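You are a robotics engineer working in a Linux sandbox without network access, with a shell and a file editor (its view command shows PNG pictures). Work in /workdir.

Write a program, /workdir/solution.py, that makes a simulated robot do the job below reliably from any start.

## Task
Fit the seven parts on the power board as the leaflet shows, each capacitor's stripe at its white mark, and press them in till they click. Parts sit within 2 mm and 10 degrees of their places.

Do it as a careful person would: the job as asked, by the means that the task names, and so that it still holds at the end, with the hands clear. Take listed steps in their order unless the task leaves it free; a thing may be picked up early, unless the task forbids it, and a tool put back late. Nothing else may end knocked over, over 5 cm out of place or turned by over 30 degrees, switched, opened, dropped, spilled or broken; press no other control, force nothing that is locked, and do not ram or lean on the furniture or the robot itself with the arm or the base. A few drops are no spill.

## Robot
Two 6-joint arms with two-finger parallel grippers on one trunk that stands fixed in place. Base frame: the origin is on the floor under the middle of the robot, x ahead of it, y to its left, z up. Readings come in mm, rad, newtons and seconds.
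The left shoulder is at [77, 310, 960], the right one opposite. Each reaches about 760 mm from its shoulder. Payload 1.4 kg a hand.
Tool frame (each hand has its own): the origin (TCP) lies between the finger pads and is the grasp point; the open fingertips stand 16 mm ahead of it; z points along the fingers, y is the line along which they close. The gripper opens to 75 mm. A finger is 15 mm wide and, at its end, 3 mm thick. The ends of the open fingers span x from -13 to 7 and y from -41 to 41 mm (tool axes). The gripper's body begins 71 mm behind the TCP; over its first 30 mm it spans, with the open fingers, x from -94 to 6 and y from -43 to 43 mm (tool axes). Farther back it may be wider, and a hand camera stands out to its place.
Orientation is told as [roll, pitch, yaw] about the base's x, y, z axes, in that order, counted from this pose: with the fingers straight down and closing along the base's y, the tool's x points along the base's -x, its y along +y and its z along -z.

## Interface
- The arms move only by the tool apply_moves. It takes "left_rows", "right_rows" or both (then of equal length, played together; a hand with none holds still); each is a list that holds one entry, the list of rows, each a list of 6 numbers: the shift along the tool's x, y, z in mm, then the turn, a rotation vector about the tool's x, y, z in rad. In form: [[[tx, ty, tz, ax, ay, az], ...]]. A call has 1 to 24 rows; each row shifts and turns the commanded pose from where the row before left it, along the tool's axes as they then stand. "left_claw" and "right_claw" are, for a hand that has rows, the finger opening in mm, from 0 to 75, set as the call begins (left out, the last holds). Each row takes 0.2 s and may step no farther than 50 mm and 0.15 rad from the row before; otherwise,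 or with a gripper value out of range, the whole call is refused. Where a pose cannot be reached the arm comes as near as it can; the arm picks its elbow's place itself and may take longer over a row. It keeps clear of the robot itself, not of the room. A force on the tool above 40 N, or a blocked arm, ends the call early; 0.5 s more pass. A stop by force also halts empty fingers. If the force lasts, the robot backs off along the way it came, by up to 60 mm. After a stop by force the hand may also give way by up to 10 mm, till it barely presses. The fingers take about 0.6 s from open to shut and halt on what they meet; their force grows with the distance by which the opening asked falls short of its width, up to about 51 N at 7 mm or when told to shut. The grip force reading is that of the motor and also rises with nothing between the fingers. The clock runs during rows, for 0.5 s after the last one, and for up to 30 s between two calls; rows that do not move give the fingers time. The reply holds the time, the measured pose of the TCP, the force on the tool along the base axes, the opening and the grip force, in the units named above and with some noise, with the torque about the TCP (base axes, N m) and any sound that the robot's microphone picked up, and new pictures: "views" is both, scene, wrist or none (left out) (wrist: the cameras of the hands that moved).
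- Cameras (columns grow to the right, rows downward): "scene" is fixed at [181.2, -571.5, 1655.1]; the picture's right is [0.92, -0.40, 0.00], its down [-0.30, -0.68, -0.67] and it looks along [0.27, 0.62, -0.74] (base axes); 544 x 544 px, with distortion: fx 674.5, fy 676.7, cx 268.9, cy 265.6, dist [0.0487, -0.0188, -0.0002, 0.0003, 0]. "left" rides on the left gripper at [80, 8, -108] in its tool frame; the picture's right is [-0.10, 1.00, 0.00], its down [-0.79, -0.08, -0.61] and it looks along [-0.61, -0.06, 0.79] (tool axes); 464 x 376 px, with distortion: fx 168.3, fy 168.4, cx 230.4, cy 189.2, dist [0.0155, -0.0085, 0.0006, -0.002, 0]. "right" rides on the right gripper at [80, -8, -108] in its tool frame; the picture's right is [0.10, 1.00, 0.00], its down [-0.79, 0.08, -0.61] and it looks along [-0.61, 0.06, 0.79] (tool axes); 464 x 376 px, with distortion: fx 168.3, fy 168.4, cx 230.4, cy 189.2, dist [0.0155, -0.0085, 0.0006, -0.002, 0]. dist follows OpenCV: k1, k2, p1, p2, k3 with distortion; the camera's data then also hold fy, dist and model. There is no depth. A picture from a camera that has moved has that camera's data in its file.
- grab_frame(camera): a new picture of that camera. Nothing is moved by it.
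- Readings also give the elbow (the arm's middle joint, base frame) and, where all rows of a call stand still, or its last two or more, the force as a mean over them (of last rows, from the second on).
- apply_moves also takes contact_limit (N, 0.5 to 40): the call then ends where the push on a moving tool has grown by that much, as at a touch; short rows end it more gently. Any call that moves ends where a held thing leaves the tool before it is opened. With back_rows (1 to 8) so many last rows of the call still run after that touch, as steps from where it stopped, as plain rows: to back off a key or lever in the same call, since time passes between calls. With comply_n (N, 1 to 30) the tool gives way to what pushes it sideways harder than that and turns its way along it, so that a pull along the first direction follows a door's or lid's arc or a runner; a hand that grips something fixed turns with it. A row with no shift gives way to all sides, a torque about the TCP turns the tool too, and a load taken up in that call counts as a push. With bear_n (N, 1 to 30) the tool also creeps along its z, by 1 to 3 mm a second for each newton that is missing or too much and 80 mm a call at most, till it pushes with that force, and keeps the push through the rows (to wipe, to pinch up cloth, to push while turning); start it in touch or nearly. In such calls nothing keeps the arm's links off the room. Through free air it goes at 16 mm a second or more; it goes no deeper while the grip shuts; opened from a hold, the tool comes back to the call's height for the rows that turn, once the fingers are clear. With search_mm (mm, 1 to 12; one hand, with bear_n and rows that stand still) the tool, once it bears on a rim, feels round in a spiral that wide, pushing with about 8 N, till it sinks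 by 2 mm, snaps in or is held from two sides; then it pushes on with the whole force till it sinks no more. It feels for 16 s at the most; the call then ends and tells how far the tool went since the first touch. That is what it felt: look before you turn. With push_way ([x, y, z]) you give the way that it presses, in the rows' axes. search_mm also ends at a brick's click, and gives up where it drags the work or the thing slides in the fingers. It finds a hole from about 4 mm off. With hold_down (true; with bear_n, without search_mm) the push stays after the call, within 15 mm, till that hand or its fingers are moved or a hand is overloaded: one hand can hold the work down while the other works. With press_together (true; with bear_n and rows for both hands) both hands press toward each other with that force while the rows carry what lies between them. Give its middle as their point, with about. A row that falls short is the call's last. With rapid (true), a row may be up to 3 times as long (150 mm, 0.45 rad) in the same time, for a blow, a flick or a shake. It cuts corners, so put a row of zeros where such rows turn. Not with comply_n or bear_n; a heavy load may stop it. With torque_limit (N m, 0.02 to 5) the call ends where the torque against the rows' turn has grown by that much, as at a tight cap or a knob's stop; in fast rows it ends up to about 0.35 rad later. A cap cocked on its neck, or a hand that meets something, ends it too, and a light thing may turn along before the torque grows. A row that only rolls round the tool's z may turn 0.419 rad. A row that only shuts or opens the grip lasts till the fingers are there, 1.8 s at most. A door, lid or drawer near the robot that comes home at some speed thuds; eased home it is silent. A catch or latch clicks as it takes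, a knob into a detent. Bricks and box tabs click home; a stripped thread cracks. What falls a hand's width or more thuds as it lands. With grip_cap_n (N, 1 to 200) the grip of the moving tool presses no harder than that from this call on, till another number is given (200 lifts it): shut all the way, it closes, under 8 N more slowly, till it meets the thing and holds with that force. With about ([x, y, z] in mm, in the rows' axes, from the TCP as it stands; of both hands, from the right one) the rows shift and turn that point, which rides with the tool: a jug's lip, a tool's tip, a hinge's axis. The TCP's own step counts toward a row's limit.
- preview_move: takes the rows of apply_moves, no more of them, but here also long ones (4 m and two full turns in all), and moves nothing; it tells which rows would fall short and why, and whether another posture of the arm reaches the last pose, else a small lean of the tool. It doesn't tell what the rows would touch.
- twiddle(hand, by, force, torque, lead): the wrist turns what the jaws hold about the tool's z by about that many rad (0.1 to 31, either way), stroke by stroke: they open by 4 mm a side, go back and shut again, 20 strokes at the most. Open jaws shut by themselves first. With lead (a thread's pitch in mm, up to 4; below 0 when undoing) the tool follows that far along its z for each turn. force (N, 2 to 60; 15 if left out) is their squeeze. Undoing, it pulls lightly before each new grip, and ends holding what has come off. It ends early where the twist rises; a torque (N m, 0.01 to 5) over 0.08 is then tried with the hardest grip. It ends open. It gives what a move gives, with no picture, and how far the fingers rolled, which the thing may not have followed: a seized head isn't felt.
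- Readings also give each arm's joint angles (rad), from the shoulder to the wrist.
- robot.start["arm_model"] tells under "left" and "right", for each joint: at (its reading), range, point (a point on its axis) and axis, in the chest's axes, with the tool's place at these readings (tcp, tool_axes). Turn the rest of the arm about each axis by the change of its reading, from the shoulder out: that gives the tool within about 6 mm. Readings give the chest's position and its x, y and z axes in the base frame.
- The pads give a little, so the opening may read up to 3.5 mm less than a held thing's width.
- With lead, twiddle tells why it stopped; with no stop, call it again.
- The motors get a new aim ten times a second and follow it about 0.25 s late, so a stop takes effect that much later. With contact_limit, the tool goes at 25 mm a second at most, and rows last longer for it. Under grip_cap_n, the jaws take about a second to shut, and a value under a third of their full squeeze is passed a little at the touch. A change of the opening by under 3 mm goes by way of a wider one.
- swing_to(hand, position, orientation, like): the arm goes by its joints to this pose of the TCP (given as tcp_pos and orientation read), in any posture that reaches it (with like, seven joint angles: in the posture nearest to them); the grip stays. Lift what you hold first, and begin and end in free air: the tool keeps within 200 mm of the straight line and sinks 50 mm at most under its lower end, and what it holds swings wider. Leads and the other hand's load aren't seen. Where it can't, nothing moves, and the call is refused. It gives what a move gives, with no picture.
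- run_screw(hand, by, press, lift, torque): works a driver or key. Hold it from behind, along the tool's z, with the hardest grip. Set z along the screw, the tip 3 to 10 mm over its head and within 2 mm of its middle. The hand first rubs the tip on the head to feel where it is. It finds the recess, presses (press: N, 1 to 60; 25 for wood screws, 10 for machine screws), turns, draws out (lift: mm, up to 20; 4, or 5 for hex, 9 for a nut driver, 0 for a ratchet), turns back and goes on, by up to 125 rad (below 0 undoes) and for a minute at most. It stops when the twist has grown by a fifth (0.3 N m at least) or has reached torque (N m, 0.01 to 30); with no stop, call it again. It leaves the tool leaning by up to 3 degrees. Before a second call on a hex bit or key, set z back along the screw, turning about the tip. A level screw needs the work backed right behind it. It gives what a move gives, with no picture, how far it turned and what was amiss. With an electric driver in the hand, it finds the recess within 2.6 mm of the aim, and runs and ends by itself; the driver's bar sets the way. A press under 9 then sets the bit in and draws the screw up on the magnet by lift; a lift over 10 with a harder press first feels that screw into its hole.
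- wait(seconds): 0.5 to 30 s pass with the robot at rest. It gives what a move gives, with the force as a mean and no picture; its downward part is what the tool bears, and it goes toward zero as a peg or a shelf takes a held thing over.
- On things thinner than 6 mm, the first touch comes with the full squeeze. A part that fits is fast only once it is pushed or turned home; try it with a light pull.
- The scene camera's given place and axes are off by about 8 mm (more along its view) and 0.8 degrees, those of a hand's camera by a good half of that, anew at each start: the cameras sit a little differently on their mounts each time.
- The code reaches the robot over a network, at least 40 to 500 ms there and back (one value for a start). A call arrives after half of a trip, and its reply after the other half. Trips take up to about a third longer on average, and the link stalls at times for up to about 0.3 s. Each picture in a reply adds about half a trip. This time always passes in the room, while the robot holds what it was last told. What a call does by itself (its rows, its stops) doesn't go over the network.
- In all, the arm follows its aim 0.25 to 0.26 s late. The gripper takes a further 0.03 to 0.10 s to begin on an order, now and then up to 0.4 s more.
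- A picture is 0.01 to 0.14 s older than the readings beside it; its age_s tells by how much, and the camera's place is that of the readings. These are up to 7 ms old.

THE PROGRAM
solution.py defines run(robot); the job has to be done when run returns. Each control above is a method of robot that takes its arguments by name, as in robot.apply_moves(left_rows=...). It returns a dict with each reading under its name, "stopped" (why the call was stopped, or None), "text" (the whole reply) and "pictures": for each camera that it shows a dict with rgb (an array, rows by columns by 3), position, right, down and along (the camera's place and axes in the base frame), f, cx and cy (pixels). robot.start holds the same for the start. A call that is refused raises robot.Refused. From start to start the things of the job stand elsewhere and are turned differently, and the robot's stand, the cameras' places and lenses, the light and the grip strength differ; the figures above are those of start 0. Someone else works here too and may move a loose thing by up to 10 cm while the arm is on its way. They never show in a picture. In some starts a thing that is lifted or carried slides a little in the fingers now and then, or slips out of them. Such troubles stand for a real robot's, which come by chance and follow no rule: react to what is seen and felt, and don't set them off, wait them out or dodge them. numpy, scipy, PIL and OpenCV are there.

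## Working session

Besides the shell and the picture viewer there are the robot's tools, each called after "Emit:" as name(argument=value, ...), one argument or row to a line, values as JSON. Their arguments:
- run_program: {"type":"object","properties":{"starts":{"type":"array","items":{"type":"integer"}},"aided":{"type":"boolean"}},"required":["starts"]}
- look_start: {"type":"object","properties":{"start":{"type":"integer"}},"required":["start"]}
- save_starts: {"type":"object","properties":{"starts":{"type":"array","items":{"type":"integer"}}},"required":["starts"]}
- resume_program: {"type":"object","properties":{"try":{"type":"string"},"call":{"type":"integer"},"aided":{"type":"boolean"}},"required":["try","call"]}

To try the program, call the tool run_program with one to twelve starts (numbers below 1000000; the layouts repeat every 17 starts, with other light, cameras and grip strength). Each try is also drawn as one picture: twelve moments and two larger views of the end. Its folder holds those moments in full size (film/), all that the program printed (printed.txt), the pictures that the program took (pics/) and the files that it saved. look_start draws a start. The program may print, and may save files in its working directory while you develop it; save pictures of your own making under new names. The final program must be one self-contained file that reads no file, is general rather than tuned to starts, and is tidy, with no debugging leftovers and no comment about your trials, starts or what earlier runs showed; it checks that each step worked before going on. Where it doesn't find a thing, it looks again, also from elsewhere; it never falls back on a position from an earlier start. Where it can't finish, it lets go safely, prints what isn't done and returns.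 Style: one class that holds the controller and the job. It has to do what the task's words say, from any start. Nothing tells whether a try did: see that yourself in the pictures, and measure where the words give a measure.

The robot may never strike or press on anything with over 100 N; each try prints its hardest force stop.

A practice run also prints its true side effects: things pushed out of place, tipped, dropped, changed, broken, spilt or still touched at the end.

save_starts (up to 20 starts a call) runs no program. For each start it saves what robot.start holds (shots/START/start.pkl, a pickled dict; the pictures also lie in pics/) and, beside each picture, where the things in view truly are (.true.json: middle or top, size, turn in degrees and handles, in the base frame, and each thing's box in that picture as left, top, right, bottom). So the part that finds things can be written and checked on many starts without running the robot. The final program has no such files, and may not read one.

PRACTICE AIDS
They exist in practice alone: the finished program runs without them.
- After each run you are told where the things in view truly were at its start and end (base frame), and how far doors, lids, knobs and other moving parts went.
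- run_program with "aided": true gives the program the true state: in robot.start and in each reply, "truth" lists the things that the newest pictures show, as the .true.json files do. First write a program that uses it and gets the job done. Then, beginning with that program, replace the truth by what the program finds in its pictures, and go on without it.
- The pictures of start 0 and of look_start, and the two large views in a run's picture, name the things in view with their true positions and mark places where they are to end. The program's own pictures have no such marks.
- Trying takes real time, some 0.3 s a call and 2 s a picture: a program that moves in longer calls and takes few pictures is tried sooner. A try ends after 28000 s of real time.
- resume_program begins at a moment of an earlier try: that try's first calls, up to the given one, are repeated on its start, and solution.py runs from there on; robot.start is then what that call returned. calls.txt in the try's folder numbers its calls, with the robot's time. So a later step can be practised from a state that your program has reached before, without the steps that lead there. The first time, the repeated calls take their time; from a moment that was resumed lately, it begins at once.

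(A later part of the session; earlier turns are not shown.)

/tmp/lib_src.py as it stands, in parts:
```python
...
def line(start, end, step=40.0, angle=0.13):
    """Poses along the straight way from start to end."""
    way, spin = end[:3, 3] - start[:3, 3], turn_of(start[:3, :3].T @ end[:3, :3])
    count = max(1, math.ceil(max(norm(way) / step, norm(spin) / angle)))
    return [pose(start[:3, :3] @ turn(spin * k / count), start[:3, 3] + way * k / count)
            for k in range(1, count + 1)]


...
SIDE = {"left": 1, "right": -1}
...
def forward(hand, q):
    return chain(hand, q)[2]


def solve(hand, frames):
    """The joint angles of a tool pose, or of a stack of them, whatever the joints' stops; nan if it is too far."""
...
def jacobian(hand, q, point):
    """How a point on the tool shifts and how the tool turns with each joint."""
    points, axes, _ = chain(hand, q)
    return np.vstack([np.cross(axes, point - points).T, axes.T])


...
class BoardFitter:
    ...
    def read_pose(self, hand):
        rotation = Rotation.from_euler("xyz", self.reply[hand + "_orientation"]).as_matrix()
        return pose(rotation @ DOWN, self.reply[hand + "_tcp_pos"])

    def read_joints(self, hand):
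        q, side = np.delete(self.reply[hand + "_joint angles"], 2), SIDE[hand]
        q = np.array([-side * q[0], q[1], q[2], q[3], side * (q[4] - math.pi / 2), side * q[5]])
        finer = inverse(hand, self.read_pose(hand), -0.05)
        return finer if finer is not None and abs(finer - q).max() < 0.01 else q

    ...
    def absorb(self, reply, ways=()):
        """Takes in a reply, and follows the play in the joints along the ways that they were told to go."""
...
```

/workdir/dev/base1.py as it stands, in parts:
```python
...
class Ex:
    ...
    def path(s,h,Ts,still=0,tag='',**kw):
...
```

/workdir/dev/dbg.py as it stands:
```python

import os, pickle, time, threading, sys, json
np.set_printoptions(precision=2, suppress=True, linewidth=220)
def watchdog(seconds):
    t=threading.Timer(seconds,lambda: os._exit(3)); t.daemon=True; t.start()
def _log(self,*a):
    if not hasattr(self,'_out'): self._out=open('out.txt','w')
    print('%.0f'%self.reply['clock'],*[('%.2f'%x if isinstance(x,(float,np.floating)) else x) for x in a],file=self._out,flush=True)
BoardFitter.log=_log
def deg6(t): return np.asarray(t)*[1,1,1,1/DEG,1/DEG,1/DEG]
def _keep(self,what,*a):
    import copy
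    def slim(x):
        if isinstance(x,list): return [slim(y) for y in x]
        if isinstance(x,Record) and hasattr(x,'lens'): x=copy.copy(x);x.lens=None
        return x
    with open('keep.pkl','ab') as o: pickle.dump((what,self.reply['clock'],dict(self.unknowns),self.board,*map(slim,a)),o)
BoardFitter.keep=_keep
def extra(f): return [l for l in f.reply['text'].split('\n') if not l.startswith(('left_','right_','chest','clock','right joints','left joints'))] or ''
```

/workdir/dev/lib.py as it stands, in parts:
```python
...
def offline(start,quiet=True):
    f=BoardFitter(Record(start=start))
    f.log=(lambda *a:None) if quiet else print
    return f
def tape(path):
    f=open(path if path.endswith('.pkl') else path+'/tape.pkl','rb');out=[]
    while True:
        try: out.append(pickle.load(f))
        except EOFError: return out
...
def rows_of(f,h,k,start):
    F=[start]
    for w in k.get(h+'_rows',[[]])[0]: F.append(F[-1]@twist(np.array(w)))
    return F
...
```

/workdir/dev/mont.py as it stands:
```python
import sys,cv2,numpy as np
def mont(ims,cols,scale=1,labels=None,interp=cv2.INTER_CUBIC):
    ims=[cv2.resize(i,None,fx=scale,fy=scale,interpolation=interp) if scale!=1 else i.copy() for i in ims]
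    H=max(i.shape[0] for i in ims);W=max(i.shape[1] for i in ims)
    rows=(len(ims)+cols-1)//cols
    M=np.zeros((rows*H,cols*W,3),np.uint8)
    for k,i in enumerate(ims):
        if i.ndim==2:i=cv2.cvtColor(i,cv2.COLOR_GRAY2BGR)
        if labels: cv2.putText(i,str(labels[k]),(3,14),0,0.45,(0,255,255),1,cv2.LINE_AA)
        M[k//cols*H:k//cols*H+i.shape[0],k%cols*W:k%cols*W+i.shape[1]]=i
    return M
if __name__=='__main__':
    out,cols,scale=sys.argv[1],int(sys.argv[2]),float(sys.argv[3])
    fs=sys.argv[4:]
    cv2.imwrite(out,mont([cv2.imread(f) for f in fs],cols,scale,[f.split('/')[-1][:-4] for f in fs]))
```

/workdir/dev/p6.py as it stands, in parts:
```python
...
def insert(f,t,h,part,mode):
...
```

```bash
cd /workdir; python3 - <<'E'
import re,numpy as np
np.set_printoptions(precision=1,suppress=True,linewidth=200)
C=[];
for l in open('runs/012_start200/out.txt'):
    if 'CASE' in l: C.append([l.split()[2:4],[]])
    elif 'approach' in l: C[-1][1].append([np.array(x.split(),float) for x in re.findall(r'\[(.*?)\]',l)])
for k,R in C:
    print(k,np.array([np.linalg.norm(r[0][:3]) for r in R]),R[0][2],'|',*[r[1].astype(int)[1:4] for r in R])
E
head -c 1500 runs/012_start201/out.txt
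```

```text
['0', 'False'] [3.4 2.  2.2 0.5 2. ] [  0.  34.  37. -70.   0.   0.] | [-2 -2 -2] [ 3  0 -4] [-2  0  0] [-2  2  0] [2 1 4]
['0', 'True'] [2.8 3.7 2.  0.8 1.6] [  8.  34.  37. -70.  20.  25.] | [ 5 -7  0] [-9  2  1] [ 7  1 -7] [-3 -2  8] [-1 -1 -5]
['1', 'False'] [2.6 2.  0.8 1.4 2.9] [  9.  47.   8. -56.  -3.  -9.] | [-1 -6  2] [ 1  1 -1] [ 1 -1 -2] [-1  3  1] [-3 -1 -8]
['1', 'True'] [1.7 3.4 1.2 1.3 0.3] [  9.  47.  12. -56. -20. -25.] | [ 1  0 -5] [ -1 -10  13] [ 0  4 -3] [ 2  1 -5] [ 0 -1  3]
['2', 'False'] [2.4 1.5 1.6 2.1 2. ] [  0.  27.  42. -69.   0.   0.] | [ 3 -9  4] [-6  4 -1] [ 6 -5  3] [-3  8 -5] [ 2 -5 -1]
['2', 'True'] [2.4 1.7 0.6 2.1 1.7] [  8.  27.  42. -69.  20.  25.] | [  4 -13  10] [-6  8 -8] [ 1 -1  0] [ 5 -9  3] [-3  4  2]
['3', 'False'] [2.7 2.1 1.2 2.1 2. ] [ 31.  68. -26. -54. -25. -22.] | [-3 -2 -3] [ 5 -9  5] [-2  2  2] [-1 -5  3] [ 0  7 -8]
['3', 'True'] [4.6 2.5 2.7 2.1 1. ] [ 31.  68. -26. -54. -25. -25.] | [ -3 -12  10] [  3   7 -16] [ 2 -4  1] [-6  6 -1] [  4 -10  14]
['4', 'False'] [2.9 1.4 1.1 1.9 0.5] [  0.  24.  44. -68.   0.   0.] | [  4 -15  17] [ -1   5 -11] [-1 -1  6] [ 3 -4 -3] [ 0  1 -1]
['4', 'True'] [4.  2.3 1.5 0.5 1.2] [  8.  24.  44. -68.  20.  25.] | [  6 -19  13] [-7  3 -7] [ 6 -2  1] [ 0  2 -4] [-5  5 -1]
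['5', 'False'] [4.6 1.9 2.  0.8 3.5] [ -4.  71. -30. -41.   2.   3.] | [  7 -13   1] [-7  3 -2] [-1  7 -6] [ 1 -2  3] [  7 -17  11]
['5', 'True'] [3.1 2.5 1.6 0.1 0.9] [ -8.  71. -30. -41.  20.  25.] | [-4 -7  9] [ 5 -8  1] [-3  8 -5] [ 1 -5  9] [  1   5 -11]
['6', 'False'] [2.1 1.2 1.5 2.5 1.4] [  0.  52.  30. -82.   0.   0.] | [-1 -3 -1] [ 4 -6  3] [-6  2  4] [ 5 -1 -5] [-6  1  4]
['6', 'True'] [2.4 2.2 2.9 0.6 2.1] [  8.  52.  30. -82.  20.  25.] | [ 3 -8  6] [-4  0 -2] [ 2  5 -4] [-2  0  4] [-2  0  0]
['7', 'False'] [3.2 2.  4.2 4.8 0.5] [ -5.  27.  23. -51.   1.   5.] | [-4  7 -5] [  9 -13  10] [-12   6  -5] [ 19 -15  10] [-3  4 -4]
['7', 'True'] [2.6 1.9 0.5 3.  1.7] [ -8.  27.  23. -51.  20.  25.] | [ 0 -3  7] [ 3 -4 -3] [-1  1  1] [ 7 -2  1] [-7  8 -5]
['8', 'False'] [2.1 2.6 2.6 0.8 2.7] [  0.  30.  35. -64.   0.   0.] | [  7 -11   7] [-8 12 -5] [  9 -12   3] [ 0  3 -8] [-8  1 12]
['8', 'True'] [2.1 1.3 1.2 0.8 4.2] [  8.  30.  35. -64.  20.  25.] | [  2 -11  12] [ 0  1 -6] [ 0 -1  4] [ 1  1 -6] [-2 12 -8]
['9', 'False'] [3.1 1.6 1.4 1.1 2.2] [ 20.  93. -41. -55. -18. -10.] | [ 1 -2 -6] [-6 -3 11] [ 5  0 -1] [ 1 -1  0] [-6  1  3]
['9', 'True'] [4.8 2.  1.9 2.1 1.4] [ 20.  93. -41. -55. -20. -25.] | [ -3 -12  11] [-6  8 -3] [ 9 -6  0] [-3  1 -4] [-5  4  2]
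['10', 'False'] [1.6 2.1 2.3 1.3 5.5] [  0.   6.  62. -67.   0.   0.] | [  9 -15  12] [  4 -11   4] [-6 16 -7] [-3  9 -6] [ -1 -16   8]
['10', 'True'] [5.2 2.4 3.5 1.2 1.3] [  8.  12.  62. -67.  20.  25.] | [ 10 -35  25] [-5  4 -8] [  5 -18  11] [ 4 -5  0] [-5  7 -3]
['11', 'False'] [2.6 1.8 1.3 1.  1.1] [ -5.  59. -24. -35.   3.   4.] | [ 3 -9  7] [ 0 -4  3] [ 1  0 -6] [-1  0  3] [ 3 -4  0]
['11', 'True'] [3.1 2.3 0.7 0.3 1.2] [ -8.  59. -24. -35.  20.  25.] | [ 10 -13   5] [-5  2 -3] [-2  2  1] [ 1 -1  1] [-3  2 -2]
['12', 'False'] [2.6 1.2 1.2 0.7 1. ] [  0.  58.  28. -85.   0.   0.] | [ -3 -10  14] [  6   1 -12] [-1 -3  9] [-3  4 -7] [ 3  0 -3]
['12', 'True'] [4.3 3.4 1.  1.8 1.1] [  8.  58.  28. -85.  20.  25.] | [ -5 -13  15] [-1 13 -9] [  3 -11  15] [  5   0 -17] [-5  0  5]
['13', 'False'] [2.4 3.6 1.2 1.1 1.2] [ -8.  21.  36. -58.   1.   8.] | [ 11 -18  14] [-8  4 -3] [ 1  3 -4] [ 1 -3 -2] [-1 -3  5]
['13', 'True'] [2.7 3.7 2.8 2.9 1.5] [ -8.  21.  36. -58.  20.  25.] | [ 13 -24  18] [-8  3 -7] [-4  5 -1] [  7 -10  10] [-2 -1  3]
9 43.11 every row is in reach ['stopped', 'text', 'every row is in reach', 'truth', 'pictures']
9 14.85 every row is in reach ['stopped', 'text', 'every row is in reach', 'truth', 'pictures']
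32 17.80 every row is in reach ['stopped', 'text', 'every row is in reach', 'truth', 'pictures']
32 47.39 right hand would fall short: row 1 (row 1: the arm would meet the other arm; short by 283.0 mm and 0.873 rad; another posture of the arm reaches the last pose) ['stopped', 'text', 'right hand would fall short', 'truth', 'pictures']
53 41.93 every row is in reach ['stopped', 'text', 'every row is in reach', 'truth', 'pictures']
53 26.77 every row is in reach ['stopped', 'text', 'every row is in reach', 'truth', 'pictures']
53 preview time 95.88
```

```bash
cd /workdir/dev; cat > t33.py <<'E'
from lib import *
for s in (16,26,33):
    T=tape(f'/workdir/runs/012_start{s}')
    for i,(n,name,k,tag,r) in enumerate(T):
        L=[l[:150] for l in r.get('text','').split('\n') if not l.startswith(('left_','right_','chest','clock','right joints','left joints','stops so','the left tool','the right tool'))]
        if L and n: h='left' if 'left_rows' in k else 'right';print(s,n,r['clock'],name,[x for x in k if 'rows' not in x and 'claw' not in x],L,r[h+'_ft_force'])
ims=[]
for s in (16,84):
    R=pickle.load(open(f'/workdir/runs/008_start{s}/rec.pkl','rb'));q,a,e=(np.array([r[i] for r in R]) for i in range(3))
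    for j in range(6):
        im=np.full((260,260,3),255,np.uint8)
        for y in range(-20,21,10): cv2.line(im,(0,130-y*6),(260,130-y*6),(200,200,200));cv2.line(im,(130+y*3,0),(130+y*3,260),(200,200,200))
        for x,y in zip(a[:,j],(e-q)[:,j]): cv2.circle(im,(int(130+x*3000),int(130-y*6000)),2,(0,0,255),-1)
        ims.append(im)
cv2.imwrite('/tmp/a.png',mont(ims,6,1,[f'J{j%6+1}' for j in range(12)]))
E
OMP_NUM_THREADS=1 timeout 500 python3 t33.py
```

```text
16 58 218.7 apply_moves [] ['heard: snap'] [0.8, 0.8, 4.2]
16 64 243.7 apply_moves ['views'] ['heard: pop'] [-0.4, -0.6, -0.2]
16 92 320.1 apply_moves ['bear_n', 'search_mm', 'push_way'] ['heard: snap', 'stopped in row 4 (right hand): it sank and bears again, or is held from two sides; the commanded pose is now the measured one'] [1.0, 1.0, -2.5]
16 97 327.9 apply_moves ['views'] ['heard: pop'] [-2.1, -0.5, -0.6]
16 124 420.8 apply_moves ['bear_n', 'search_mm', 'push_way'] ['heard: snap', 'stopped in row 4 (right hand): it sank and bears again, or is held from two sides; the commanded pose is now the measured one'] [1.8, 0.5, -0.4]
16 129 428.5 apply_moves ['views'] ['heard: pop'] [-1.4, -1.0, 0.2]
26 54 194.9 apply_moves ['bear_n', 'search_mm', 'push_way'] ['heard: snap', 'stopped in row 4 (left hand): it sank and bears again, or is held from two sides; the commanded pose is now the measured one'] [1.5, -1.0, -2.8]
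26 59 201.3 apply_moves ['views'] ['heard: pop'] [-0.3, -0.4, -0.7]
26 91 289.6 apply_moves ['bear_n', 'search_mm', 'push_way'] ['heard: snap', 'stopped in row 4 (right hand): it sank and bears again, or is held from two sides; the commanded pose is now the measured one'] [0.7, 0.6, -1.7]
26 104 328.0 apply_moves [] ['stopped in row 2 (right hand): the force on the tool passed its limit at 40 N (the readings are from after the stop); the commanded pose is now the me'] [-0.1, 0.3, 0.9]
26 135 433.8 swing_to ['hand', 'position', 'orientation', 'like'] ['heard: pop'] [-1.1, -0.8, 1.3]
26 177 546.1 apply_moves [] ['stopped in row 24 (right hand): the force on the tool passed its limit at 40 N (the readings are from after the stop); the commanded pose is now the m'] [-0.9, 0.2, 2.2]
33 163 537.9 apply_moves [] ['heard: snap'] [-1.2, -0.3, 4.0]
33 169 561.4 apply_moves ['views'] ['heard: pop'] [-0.4, 0.5, -0.3]
33 177 583.0 apply_moves [] ['stopped in row 6 (right hand): the force on the tool passed its limit at 40 N (the readings are from after the stop); the commanded pose is now the me'] [0.5, 0.2, 2.7]
```

View /tmp/a.png

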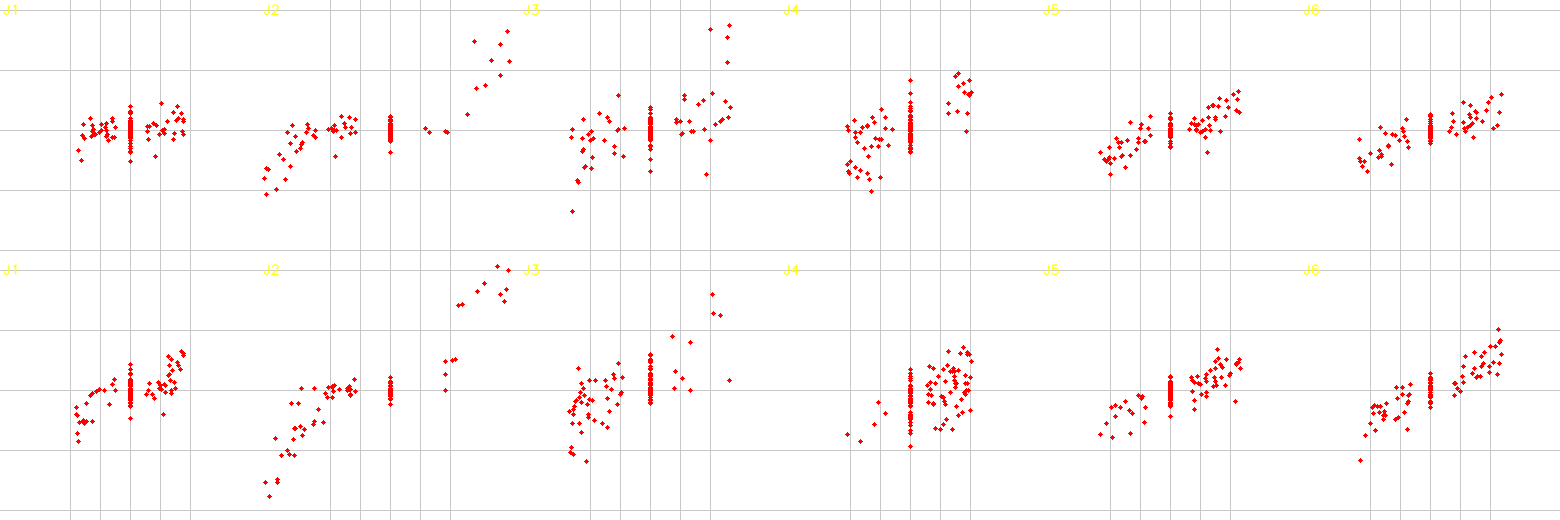

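```bash
cd /workdir/dev; cat > t34.py <<'E'
from lib import *
T=tape('/workdir/runs/012_start200');f=offline(T[0][4]);A=[];B=[]
for n,name,k,tag,r in T[5:]:
    f.reply=r;h='left';A.append(np.r_[r[h+'_tcp_pos'],np.array(r[h+'_orientation'])*1e3,np.array(r[h+'_joint angles'])*1e3,f.read_joints(h)*1e3,r[h+'_ft_force']])
    h='right';q=np.delete(r[h+'_joint angles'],2);s=SIDE[h];q=np.array([-s*q[0],q[1],q[2],q[3],s*(q[4]-math.pi/2),s*q[5]]);B.append(np.r_[(solve(h,f.read_pose(h))-q)*1e3,forward(h,q)[:3,3]-r[h+'_tcp_pos']])
A=np.array(A);print(A[:12]-A[0]);print(A[20:].std(0));print(A[-1]-A[0]);B=np.array(B);print(B.mean(0),B.std(0))
E
OMP_NUM_THREADS=1 timeout 500 python3 t34.py
```

```text
[[ 0.    0.    0.    0.    0.    0.    0.    0.    0.    0.    0.    0.    0.    0.    0.    0.    0.    0.    0.    0.    0.    0.  ]
 [ 0.    0.   -0.1   0.    0.    0.   -1.    0.    0.    0.    0.    0.    0.    0.    0.01  0.39 -0.4   0.    0.   -0.2  -0.1  -0.3 ]
 [-0.2  -0.1  -0.1   0.    0.    0.   -1.    0.    0.    0.    0.    0.    0.   -0.48 -0.8   0.93 -0.13  0.13  0.46  0.    0.5  -0.3 ]
 [-0.3   0.   -0.2   0.    2.    0.   -1.    0.    0.    0.    0.    0.    0.    0.    0.77  0.11  1.11  0.   -0.   -0.4   1.3  -0.5 ]
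 [-0.3   0.   -0.3   0.    2.    0.   -1.    0.    0.    0.    0.    0.   -2.    0.    0.78  0.5   0.71  0.   -0.    0.5  -0.5   0.  ]
 [-0.4   0.   -0.3   0.    2.    0.   -1.    0.    0.    2.    0.    0.   -2.    0.    0.38  0.77  0.85  0.   -0.01 -0.8  -0.2  -0.3 ]
 [-0.4   0.   -0.4   0.    2.    0.   -1.    0.    0.    2.    0.    0.   -2.    0.    0.39  1.16  0.45  0.   -0.01  0.3   0.3   0.3 ]
 [-0.5   0.1  -0.4   0.    2.    1.   -1.    0.    0.    2.    0.    0.   -2.    0.48 -0.01  1.43  0.58  0.14  0.5  -0.8   0.6  -0.1 ]
 [-0.5   0.1  -0.5   0.    2.    1.   -1.    0.    0.    2.    0.    0.   -2.    0.48  0.01  1.82  0.18  0.14  0.5   0.1   0.1   0.1 ]
 [-0.6   0.1  -0.5   0.    2.    1.   -1.    0.    0.    2.    0.    0.   -2.    0.49 -0.4   2.08  0.32  0.14  0.5  -0.3   0.   -0.7 ]
 [-0.6   0.1  -0.6   0.    2.    1.   -1.    0.    0.    2.    0.    0.   -2.    0.49 -0.39  2.47 -0.08  0.14  0.5  -0.3   1.2   0.4 ]
 [-0.7   0.1  -0.6   0.    2.    1.   -1.    0.    0.    2.    0.    0.   -2.    0.49 -0.79  2.74  0.05  0.14  0.49 -0.2   0.7  -0.4 ]]
[0.14 0.08 0.09 1.1  1.68 0.75 0.79 1.39 0.   0.88 1.37 1.56 1.16 0.63 1.23 0.79 1.15 1.39 1.14 0.54 0.52 0.49]
[-0.6   0.   -0.7  -3.   -2.   -2.   -5.   -5.    0.    7.   -4.   -5.   -5.    2.45 -4.29  5.79 -3.49 -4.19 -4.29 -0.3   0.1  -0.2 ]
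[ 0.04  0.02 -0.02  0.07 -0.09 -0.09  0.01 -0.01  0.01] [0.68 0.86 1.13 1.25 0.96 0.96 0.28 0.26 0.32]
```

```bash
cd /workdir/dev; cat > t35.py <<'E'
from lib import *
R=[]
for run in sorted(glob.glob('/workdir/runs/009*')):
    T=tape(run);f=offline(T[0][4])
    for n,name,k,tag,r in T[1:]:
        if name!='apply_moves': continue
        F={h:rows_of(f,h,k,f.command[h]) for h in SIDE if h+'_rows' in k}
        f.absorb(r)
        if 'out of reach' in r['text'] or r['stopped']: break
        for h in F:
            f.command[h]=F[h][-1];q=f.joints[h];c=solve(h,F[h][-1]);W=np.r_[r[h+'_ft_force'],r[h+'_moment']]
            J=jacobian(h,q,forward(h,q)[:3,3]);J[:3]*=1e-3
            R.append((c-q,-J.T@W,W,tag=='press'))
d,t,W,p=(np.array([r[i] for r in R]) for i in range(4));ims=[]
for j in range(6):
    im=np.full((300,400,3),255,np.uint8);sx=180/abs(d[:,j]).max();sy=140/abs(t[:,j]).max();cv2.line(im,(0,150),(400,150),(0,0,0));cv2.line(im,(200,0),(200,300),(0,0,0))
    for x,y,z in zip(d[:,j],t[:,j],p): cv2.circle(im,(int(200+x*sx),int(150-y*sy)),2,(0,0,255) if z else (255,0,0),-1)
    ims.append(im);m=p&(abs(W[:,2])>5);print(j+1,'max',abs(d[:,j]).max(),abs(t[:,j]).max(),np.linalg.lstsq(np.c_[d[m,j],np.sign(d[m,j])],t[m,j],rcond=None)[0])
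cv2.imwrite('/tmp/a.png',mont(ims,3,1,[f'J{j%6+1}' for j in range(6)]))
E
OMP_NUM_THREADS=1 timeout 500 python3 t35.py; python3 - <<'E'
import sys; sys.path.insert(0,'/workdir/dev')
from lib import *
import collections
P=pickle.load(open('/workdir/runs/012_start201/prev.pkl','rb'))
for a,q,g,t in P:
    if 'every' not in t: print('%.0f'%g,t[30:150])
print(len(P),np.sort([g for a,q,g,t in P if 'every' in t])[:30])
E
```

```text
1 max 0.015061701536338151 1.0175200000000002 [-10.87   0.06]
2 max 0.11283556364573621 9.391156435836493 [66.58  1.87]
3 max 0.05862207610162118 4.695559471515215 [66.68  0.65]
4 max 0.1384835827871127 1.1831238859469209 [ 9.64 -0.51]
5 max 0.016215850084516648 0.37876978089013735 [ 7.87 -0.01]
6 max 0.020026244550903405 0.22815604721774965 [12.16 -0.02]
30 ow 1 (row 1: joint 4 at its end (1 is at the shoulder); short by 241.0 mm and 1.1 rad; another posture of the arm reache
7 ow 1 (row 1: the arm would meet the other arm; short by 85.0 mm and 0.436 rad; no clear posture reaches the last pose fr
26 ow 1 (row 1: the arm would meet the robot's body; short by 175.0 mm and 0.506 rad; another posture of the arm reaches th
19 ow 1 (row 1: the arm would meet the robot's body; short by 47.0 mm and 0.157 rad; another posture of the arm reaches the
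47 ow 1 (row 1: the arm would meet the other arm; short by 283.0 mm and 0.873 rad; another posture of the arm reaches the l
27 ow 1 (row 1: the arm would meet the other arm; short by 17.0 mm and 0.07 rad; no clear posture reaches the last pose fro
4 ow 1 (row 1: the arm would meet the other arm; short by 188.0 mm and 1.03 rad; no clear posture reaches the last pose fr
13 ow 1 (row 1: the arm would meet the other arm; short by 297.0 mm and 1.361 rad; no clear posture reaches the last pose f
12 ow 1 (row 1: joint 6 at its end (1 is at the shoulder); short by 127.0 mm and 1.326 rad; no clear posture reaches the la
11 ow 1 (row 1: joint 4 at its end (1 is at the shoulder); short by 395.0 mm and 1.833 rad; no clear posture reaches the la
49 ow 1 (row 1: the arm would meet the other arm; short by 184.0 mm and 0.681 rad; no clear posture reaches the last pose f
4 ow 1 (row 1: the arm would meet the other arm; short by 207.0 mm and 0.593 rad; no clear posture reaches the last pose f
1 ow 1 (row 1: the arm would meet the other arm; short by 64.0 mm and 0.192 rad; another posture of the arm reaches the la
30 ow 1 (row 1: the arm would meet the other arm; short by 9.0 mm and 0.017 rad; no clear posture reaches the last pose fro
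10 ow 1 (row 1: the arm would meet the other arm; short by 289.0 mm and 1.222 rad; no clear posture reaches the last pose f
35 ow 1 (row 1: joint 4 at its end (1 is at the shoulder); short by 315.0 mm and 1.484 rad; no clear posture reaches the la
4 ow 1 (row 1: the arm would meet the other arm; short by 118.0 mm and 0.489 rad; no clear posture reaches the last pose f
2 ow 1 (row 1: the arm would meet the other arm; short by 89.0 mm and 0.227 rad; another posture of the arm reaches the la
41 ow 1 (row 1: the arm would meet the other arm; short by 183.0 mm and 0.75 rad; another posture of the arm reaches the la
17 ow 1 (row 1: the arm would meet the other arm; short by 78.0 mm and 0.209 rad; no clear posture reaches the last pose fr
5 ow 1 (row 1: the arm would meet the other arm; short by 63.0 mm and 0.14 rad; no clear posture reaches the last pose fro
0 ow 1 (row 1: the arm would meet the other arm; short by 165.0 mm and 0.733 rad; another posture of the arm reaches the l
3 ow 1 (row 1: the arm would meet the other arm; short by 111.0 mm and 1.292 rad; no clear posture reaches the last pose f
8 ow 1 (row 1: the arm would meet the other arm; short by 301.0 mm and 0.977 rad; no clear posture reaches the last pose f
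17 ow 1 (row 1: the arm would meet the other arm; short by 4.0 mm and 0.017 rad; no clear posture reaches the last pose fro
17 ow 1 (row 1: the arm would meet the other arm; short by 79.0 mm and 0.506 rad; no clear posture reaches the last pose fr
46 ow 1 (row 1: the arm would meet the other arm; short by 326.0 mm and 1.292 rad; another posture of the arm reaches the l
18 ow 1 (row 1: the arm would meet the other arm; short by 155.0 mm and 0.419 rad; another posture of the arm reaches the l
31 ow 1 (row 1: joint 6 at its end (1 is at the shoulder); short by 172.0 mm and 1.169 rad; another posture of the arm reac
2 ow 1 (row 1: the arm would meet the other arm; short by 10.0 mm and 0.035 rad; no clear posture reaches the last pose fr
42 ow 1 (row 1: joint 4 at its end (1 is at the shoulder); short by 124.0 mm and 1.239 rad; another posture of the arm reac
15 ow 1 (row 1: the arm would meet the other arm; short by 92.0 mm and 0.681 rad; no clear posture reaches the last pose fr
123 [ 0.23  0.53  1.51  4.46  4.48  5.56  6.39  6.73  6.87  7.73  8.87  9.86 10.52 12.52 12.63 14.06 14.85 15.7  15.88 17.29 17.38 17.53 17.71 17.71 17.8  18.58 19.32 19.54 21.13 21.58]
```

View /tmp/a.png

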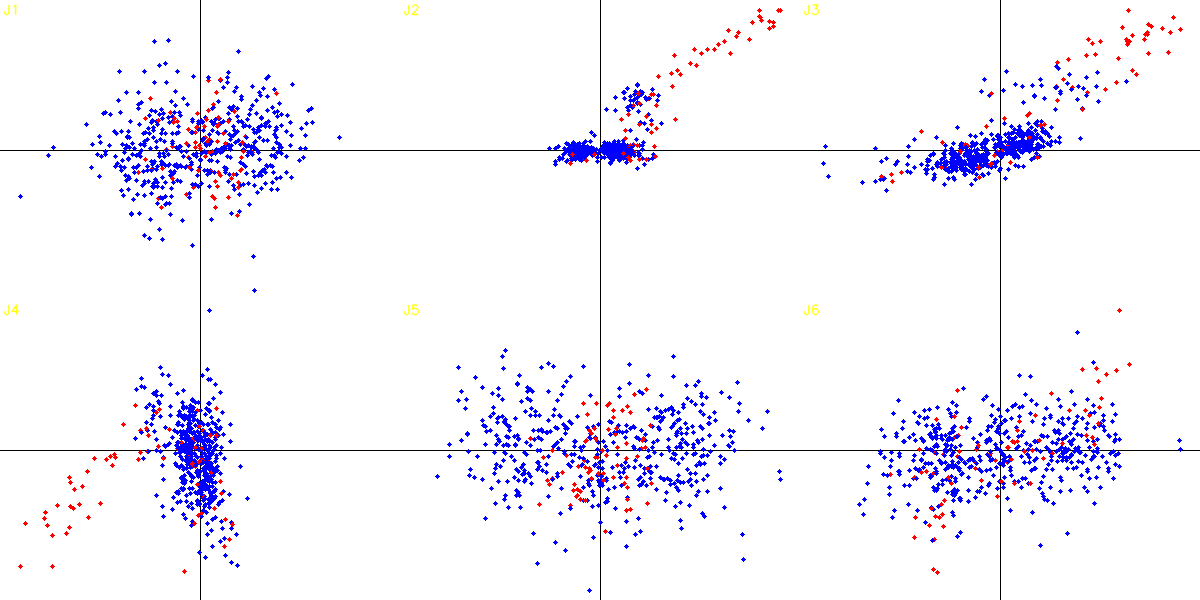

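```bash
cd /workdir; ls; wc -l src/* dev/*.py; cat src/00_head.py
```

```text
dev
pics
runs
shots
solution.py
src
start0
   214 src/00_head.py
   173 src/10_cam.py
    74 src/20_hand.py
   139 src/30_parts.py
    46 src/35_grasp.py
   295 src/40_fit.py
    87 src/45_map.py
   234 src/50_rig.py
   147 src/60_plan.py
   183 src/65_survey.py
   110 src/70_hold.py
     9 src/80_job.py
    37 dev/base0.py
    86 dev/base1.py
    70 dev/bfit.py
     8 dev/build.py
    13 dev/camu.py
    19 dev/dbg.py
    34 dev/ex.py
    46 dev/fake.py
     7 dev/lay.py
    69 dev/lib.py
    15 dev/mont.py
    37 dev/p1.py
    31 dev/p2.py
    54 dev/p3.py
    62 dev/p4.py
    38 dev/p5.py
   102 dev/p6.py
    11 dev/rec.py
    29 dev/t1.py
    43 dev/t10.py
    16 dev/t11.py
    17 dev/t12.py
    20 dev/t13.py
    22 dev/t14.py
    25 dev/t15.py
     7 dev/t16.py
    15 dev/t17.py
    10 dev/t18.py
    13 dev/t19.py
     8 dev/t2.py
    17 dev/t20.py
    10 dev/t21.py
    10 dev/t22.py
    10 dev/t23.py
    11 dev/t24.py
    11 dev/t25.py
    10 dev/t26.py
     8 dev/t27.py
    13 dev/t28.py
    18 dev/t29.py
    10 dev/t3.py
    26 dev/t30.py
    16 dev/t31.py
    18 dev/t32.py
    15 dev/t33.py
     6 dev/t34.py
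    19 dev/t35.py
    13 dev/t4.py
    14 dev/t5.py
    34 dev/t6.py
    25 dev/t7.py
    26 dev/t8.py
    10 dev/t9.py
  3025 total
"""Fits the seven parts on the power board.

The hands' cameras find the board, whose print also calibrates the arms. Each part is found by fitting
a model of it to the pictures, picked up, passed to the other hand where it lies the wrong way, set
into its holes and pressed home. Lengths are in mm, angles in rad, poses are 4x4 matrices.
"""
import functools
import itertools
import math
from types import SimpleNamespace as Record

import cv2
import numpy as np
from numpy.linalg import inv, norm
from scipy.spatial import ConvexHull
from scipy.spatial.transform import Rotation

cv2.setNumThreads(1)
DEG = math.pi / 180
UP = np.array([0.0, 0.0, 1.0])
TABLE_Z, BLOCK_Z, BOARD_Z = 760.0, 776.0, 790.0
TRUNK_X = 140.0


# ---------------------------------------------------------------- geometry

def turn(vector):
    return cv2.Rodrigues(np.array(vector, float))[0]


def turn_of(matrix):
    return cv2.Rodrigues(np.ascontiguousarray(matrix[:3, :3]))[0].ravel()


def rot_x(a):
    c, s = math.cos(a), math.sin(a)
    return np.array([[1, 0, 0], [0, c, -s], [0, s, c]])


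def rot_y(a):
    c, s = math.cos(a), math.sin(a)
    return np.array([[c, 0, s], [0, 1, 0], [-s, 0, c]])


def rot_z(a):
    c, s = math.cos(a), math.sin(a)
    return np.array([[c, -s, 0], [s, c, 0], [0, 0, 1]])


def pose(rotation=None, place=(0, 0, 0)):
    result = np.eye(4)
    result[:3, 3] = place
    if rotation is not None:
        result[:3, :3] = rotation
    return result


def shift(x=0.0, y=0.0, z=0.0):
    return pose(None, (x, y, z))


def twist(six):
    return pose(turn(six[3:]), six[:3])


def twist_of(frame):
    return np.r_[frame[:3, 3], turn_of(frame)]


def carry(frame, points):
    """Points, given in a frame or in each of a stack of frames, in the outer frame."""
    if frame.ndim > 2:
        return points @ frame[:, :3, :3].swapaxes(1, 2) + frame[:, None, :3, 3]
    return np.asarray(points) @ frame[:3, :3].T + frame[:3, 3]


def unit(vector):
    return np.asarray(vector) / (norm(vector) + 1e-12)


def turn_between(a, b):
    """The shortest turn that takes direction a to direction b."""
    axis = np.cross(a, b)
    if norm(axis) < 1e-9:
        axis = 1e-12 * np.cross(a, (0.6, 0.8, 0.1))
    return turn(axis / norm(axis) * math.atan2(norm(axis), np.dot(a, b)))


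def angle_between(a, b):
    return math.atan2(norm(np.cross(a, b)), np.dot(a, b))


def skew(v):
    return np.array([[0, -v[2], v[1]], [v[2], 0, -v[0]], [-v[1], v[0], 0]])


def line(start, end, step=40.0, angle=0.13):
    """Poses along the straight way from start to end."""
    way, spin = end[:3, 3] - start[:3, 3], turn_of(start[:3, :3].T @ end[:3, :3])
    count = max(1, math.ceil(max(norm(way) / step, norm(spin) / angle)))
    return [pose(start[:3, :3] @ turn(spin * k / count), start[:3, 3] + way * k / count)
            for k in range(1, count + 1)]


# ---------------------------------------------------------------- the arms

SIDE = {"left": 1, "right": -1}
OTHER = {"left": "right", "right": "left"}
DOWN = np.diag([-1.0, 1.0, -1.0])
ROOT = {hand: np.array([60.0, 300.0 * side, 960.0]) for hand, side in SIDE.items()}
WRIST_TO_TCP = np.array([44.0, 0.0, 166.3])
UPPER_ARM, FOREARM, FOREARM_BEND = 264.0, math.hypot(245, 60), math.atan2(60, 245)
LOWEST = np.array([-2.5, -1.536, 0.26, -1.536, -1.536, -2.059])
HIGHEST = np.array([2.5, 2.059, 3.054, 1.536, 1.536, 2.059])
DEAD_BAND = np.array([0.0045, 0.013, 0.009, 0.008, 0.005, 0.006])
PLAY = 0.003
# Spread and usual value of an arm's unknowns: joint zeros, sag per N m, play, base pose, camera mount.
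SPREAD = np.r_[[0.03] * 6, 1e-5, 3e-4, 8e-4, 2e-3, 2e-3, 2e-3, 1e-3, [4e-4] * 5,
               [2.0] * 3, [0.008] * 3, 4.0, 4.0, 8.0, [0.01] * 3]
USUAL = np.r_[[0] * 6, 0, 5e-4, 1.7e-3, 5.5e-3, 6e-3, 6e-3, -2.8e-3, -5e-4, 0, 0, -7e-4, -8e-4, [0] * 12]


def tool_pose(place, yaw=0.0, pitch=0.0, roll=0.0):
    """The fingers point down, then lean forward by pitch, and the whole is turned by yaw."""
    return pose(rot_z(yaw) @ rot_y(-pitch) @ rot_x(roll) @ DOWN, place)


def chain(hand, q):
    """A point on each joint's axis, the axes, and the tool's pose."""
    yaw = rot_z(q[0])
    upper, fore, wrist = yaw @ rot_y(q[1]), yaw @ rot_y(q[1] + q[2] - math.pi / 2), yaw @ rot_y(sum(q[1:4]) - math.pi)
    shoulder = ROOT[hand] + 20 * yaw[:, 0]
    elbow = shoulder + UPPER_ARM * upper[:, 2]
    knuckle = elbow + fore @ (245, 0, 60)
    centre = knuckle - 74 * wrist[:, 2]
    tool = wrist @ rot_x(q[4]) @ rot_z(q[5]) @ DOWN
    points = np.array([ROOT[hand], shoulder, elbow, knuckle, centre, centre])
    axes = np.array([UP, yaw[:, 1], yaw[:, 1], yaw[:, 1], wrist[:, 0], -tool[:, 2]])
    return points, axes, pose(tool, centre + tool @ WRIST_TO_TCP)


def forward(hand, q):
    return chain(hand, q)[2]


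def solve(hand, frames):
    """The joint angles of a tool pose, or of a stack of them, whatever the joints' stops; nan if it is too far."""
    m = np.moveaxis(frames[..., :3, :3] @ DOWN, (-2, -1), (0, 1))
    x, y, z = np.moveaxis(frames[..., :3, 3] - frames[..., :3, :3] @ WRIST_TO_TCP - ROOT[hand], -1, 0)
    yaw = np.arctan2(y, x)
    ahead, aside = np.cos(yaw) * m[0] + np.sin(yaw) * m[1], np.cos(yaw) * m[1] - np.sin(yaw) * m[0]
    pitch = np.arctan2(ahead[2], m[2, 2])
    out, high = np.hypot(x, y) + 74 * np.sin(pitch) - 20, z + 74 * np.cos(pitch)
    bend = (out * out + high * high - UPPER_ARM ** 2 - FOREARM ** 2) / (2 * UPPER_ARM * FOREARM)
    bend = np.arccos(np.where(abs(bend) > 1, np.nan, bend))
    lean = np.arctan2(out, high) - np.arctan2(FOREARM * np.sin(bend), UPPER_ARM + FOREARM * np.cos(bend))
    elbow = bend + FOREARM_BEND
    return np.stack([yaw, lean, elbow, pitch + math.pi - lean - elbow,
                     -np.arctan2(aside[2], np.hypot(aside[0], aside[1])), np.arctan2(aside[0], aside[1])], -1)


def leeway(q):
    """How far the joints are from the nearest stop."""
    return np.nan_to_num(np.minimum(q - LOWEST, HIGHEST - q).min(-1), nan=-1.0)


def inverse(hand, frame, margin=0.0):
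    """The joint angles of a tool pose; None where the arm can't take it with that margin to its stops."""
    q = solve(hand, frame)
    return q if leeway(q) >= margin else None


def jacobian(hand, q, point):
    """How a point on the tool shifts and how the tool turns with each joint."""
    points, axes, _ = chain(hand, q)
    return np.vstack([np.cross(axes, point - points).T, axes.T])


def gravity_torque(hand, q):
    points, axes, tool = chain(hand, q)
    masses = np.array([1.4, 1.0, 0.45, 0.35, 0.55]) * 9.81e-3
    centres = np.array([(points[1] + points[2]) / 2, (points[2] + points[3]) / 2, 0.3 * points[3] + 0.7 * points[4],
                        points[4] + 10 * tool[:3, 2], points[4] + tool[:3, :3] @ (8, 0, 75)])
    borne = np.triu(np.ones((6, 6)))[:, 1:] * masses
    lever = borne @ centres - borne.sum(1)[:, None] * points
    return lever[:, 0] * axes[:, 1] - lever[:, 1] * axes[:, 0]


def joint_error(hand, unknowns, q, slack):
    """By how much the links stand off their motors' readings."""
    return unknowns[:6] + unknowns[6:12] * gravity_torque(hand, q) + unknowns[12:18] * slack


def base_error(hand, unknowns):
    return pose(None, ROOT[hand]) @ twist(unknowns[18:24]) @ pose(None, -ROOT[hand])


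def true_pose(hand, unknowns, q, slack):
    return base_error(hand, unknowns) @ forward(hand, q + joint_error(hand, unknowns, q, slack))


def joint_line(hand, start, end, step=45.0, angle=0.14):
    """Joint angles along the straight way in joint space, near enough to each other for one row each."""
    count = max(1, math.ceil(abs(end - start).max() / angle))
    while True:
        way = [start + (end - start) * k / count for k in range(count + 1)]
        frames = [forward(hand, q) for q in way]
        longest = max(max(norm(a[:3, 3] - b[:3, 3]) / step, norm(turn_of(a[:3, :3].T @ b[:3, :3])) / angle)
                      for a, b in zip(frames, frames[1:]))
        if longest <= 1:
            return way[1:]
        count = max(count + 1, int(count * longest))
```

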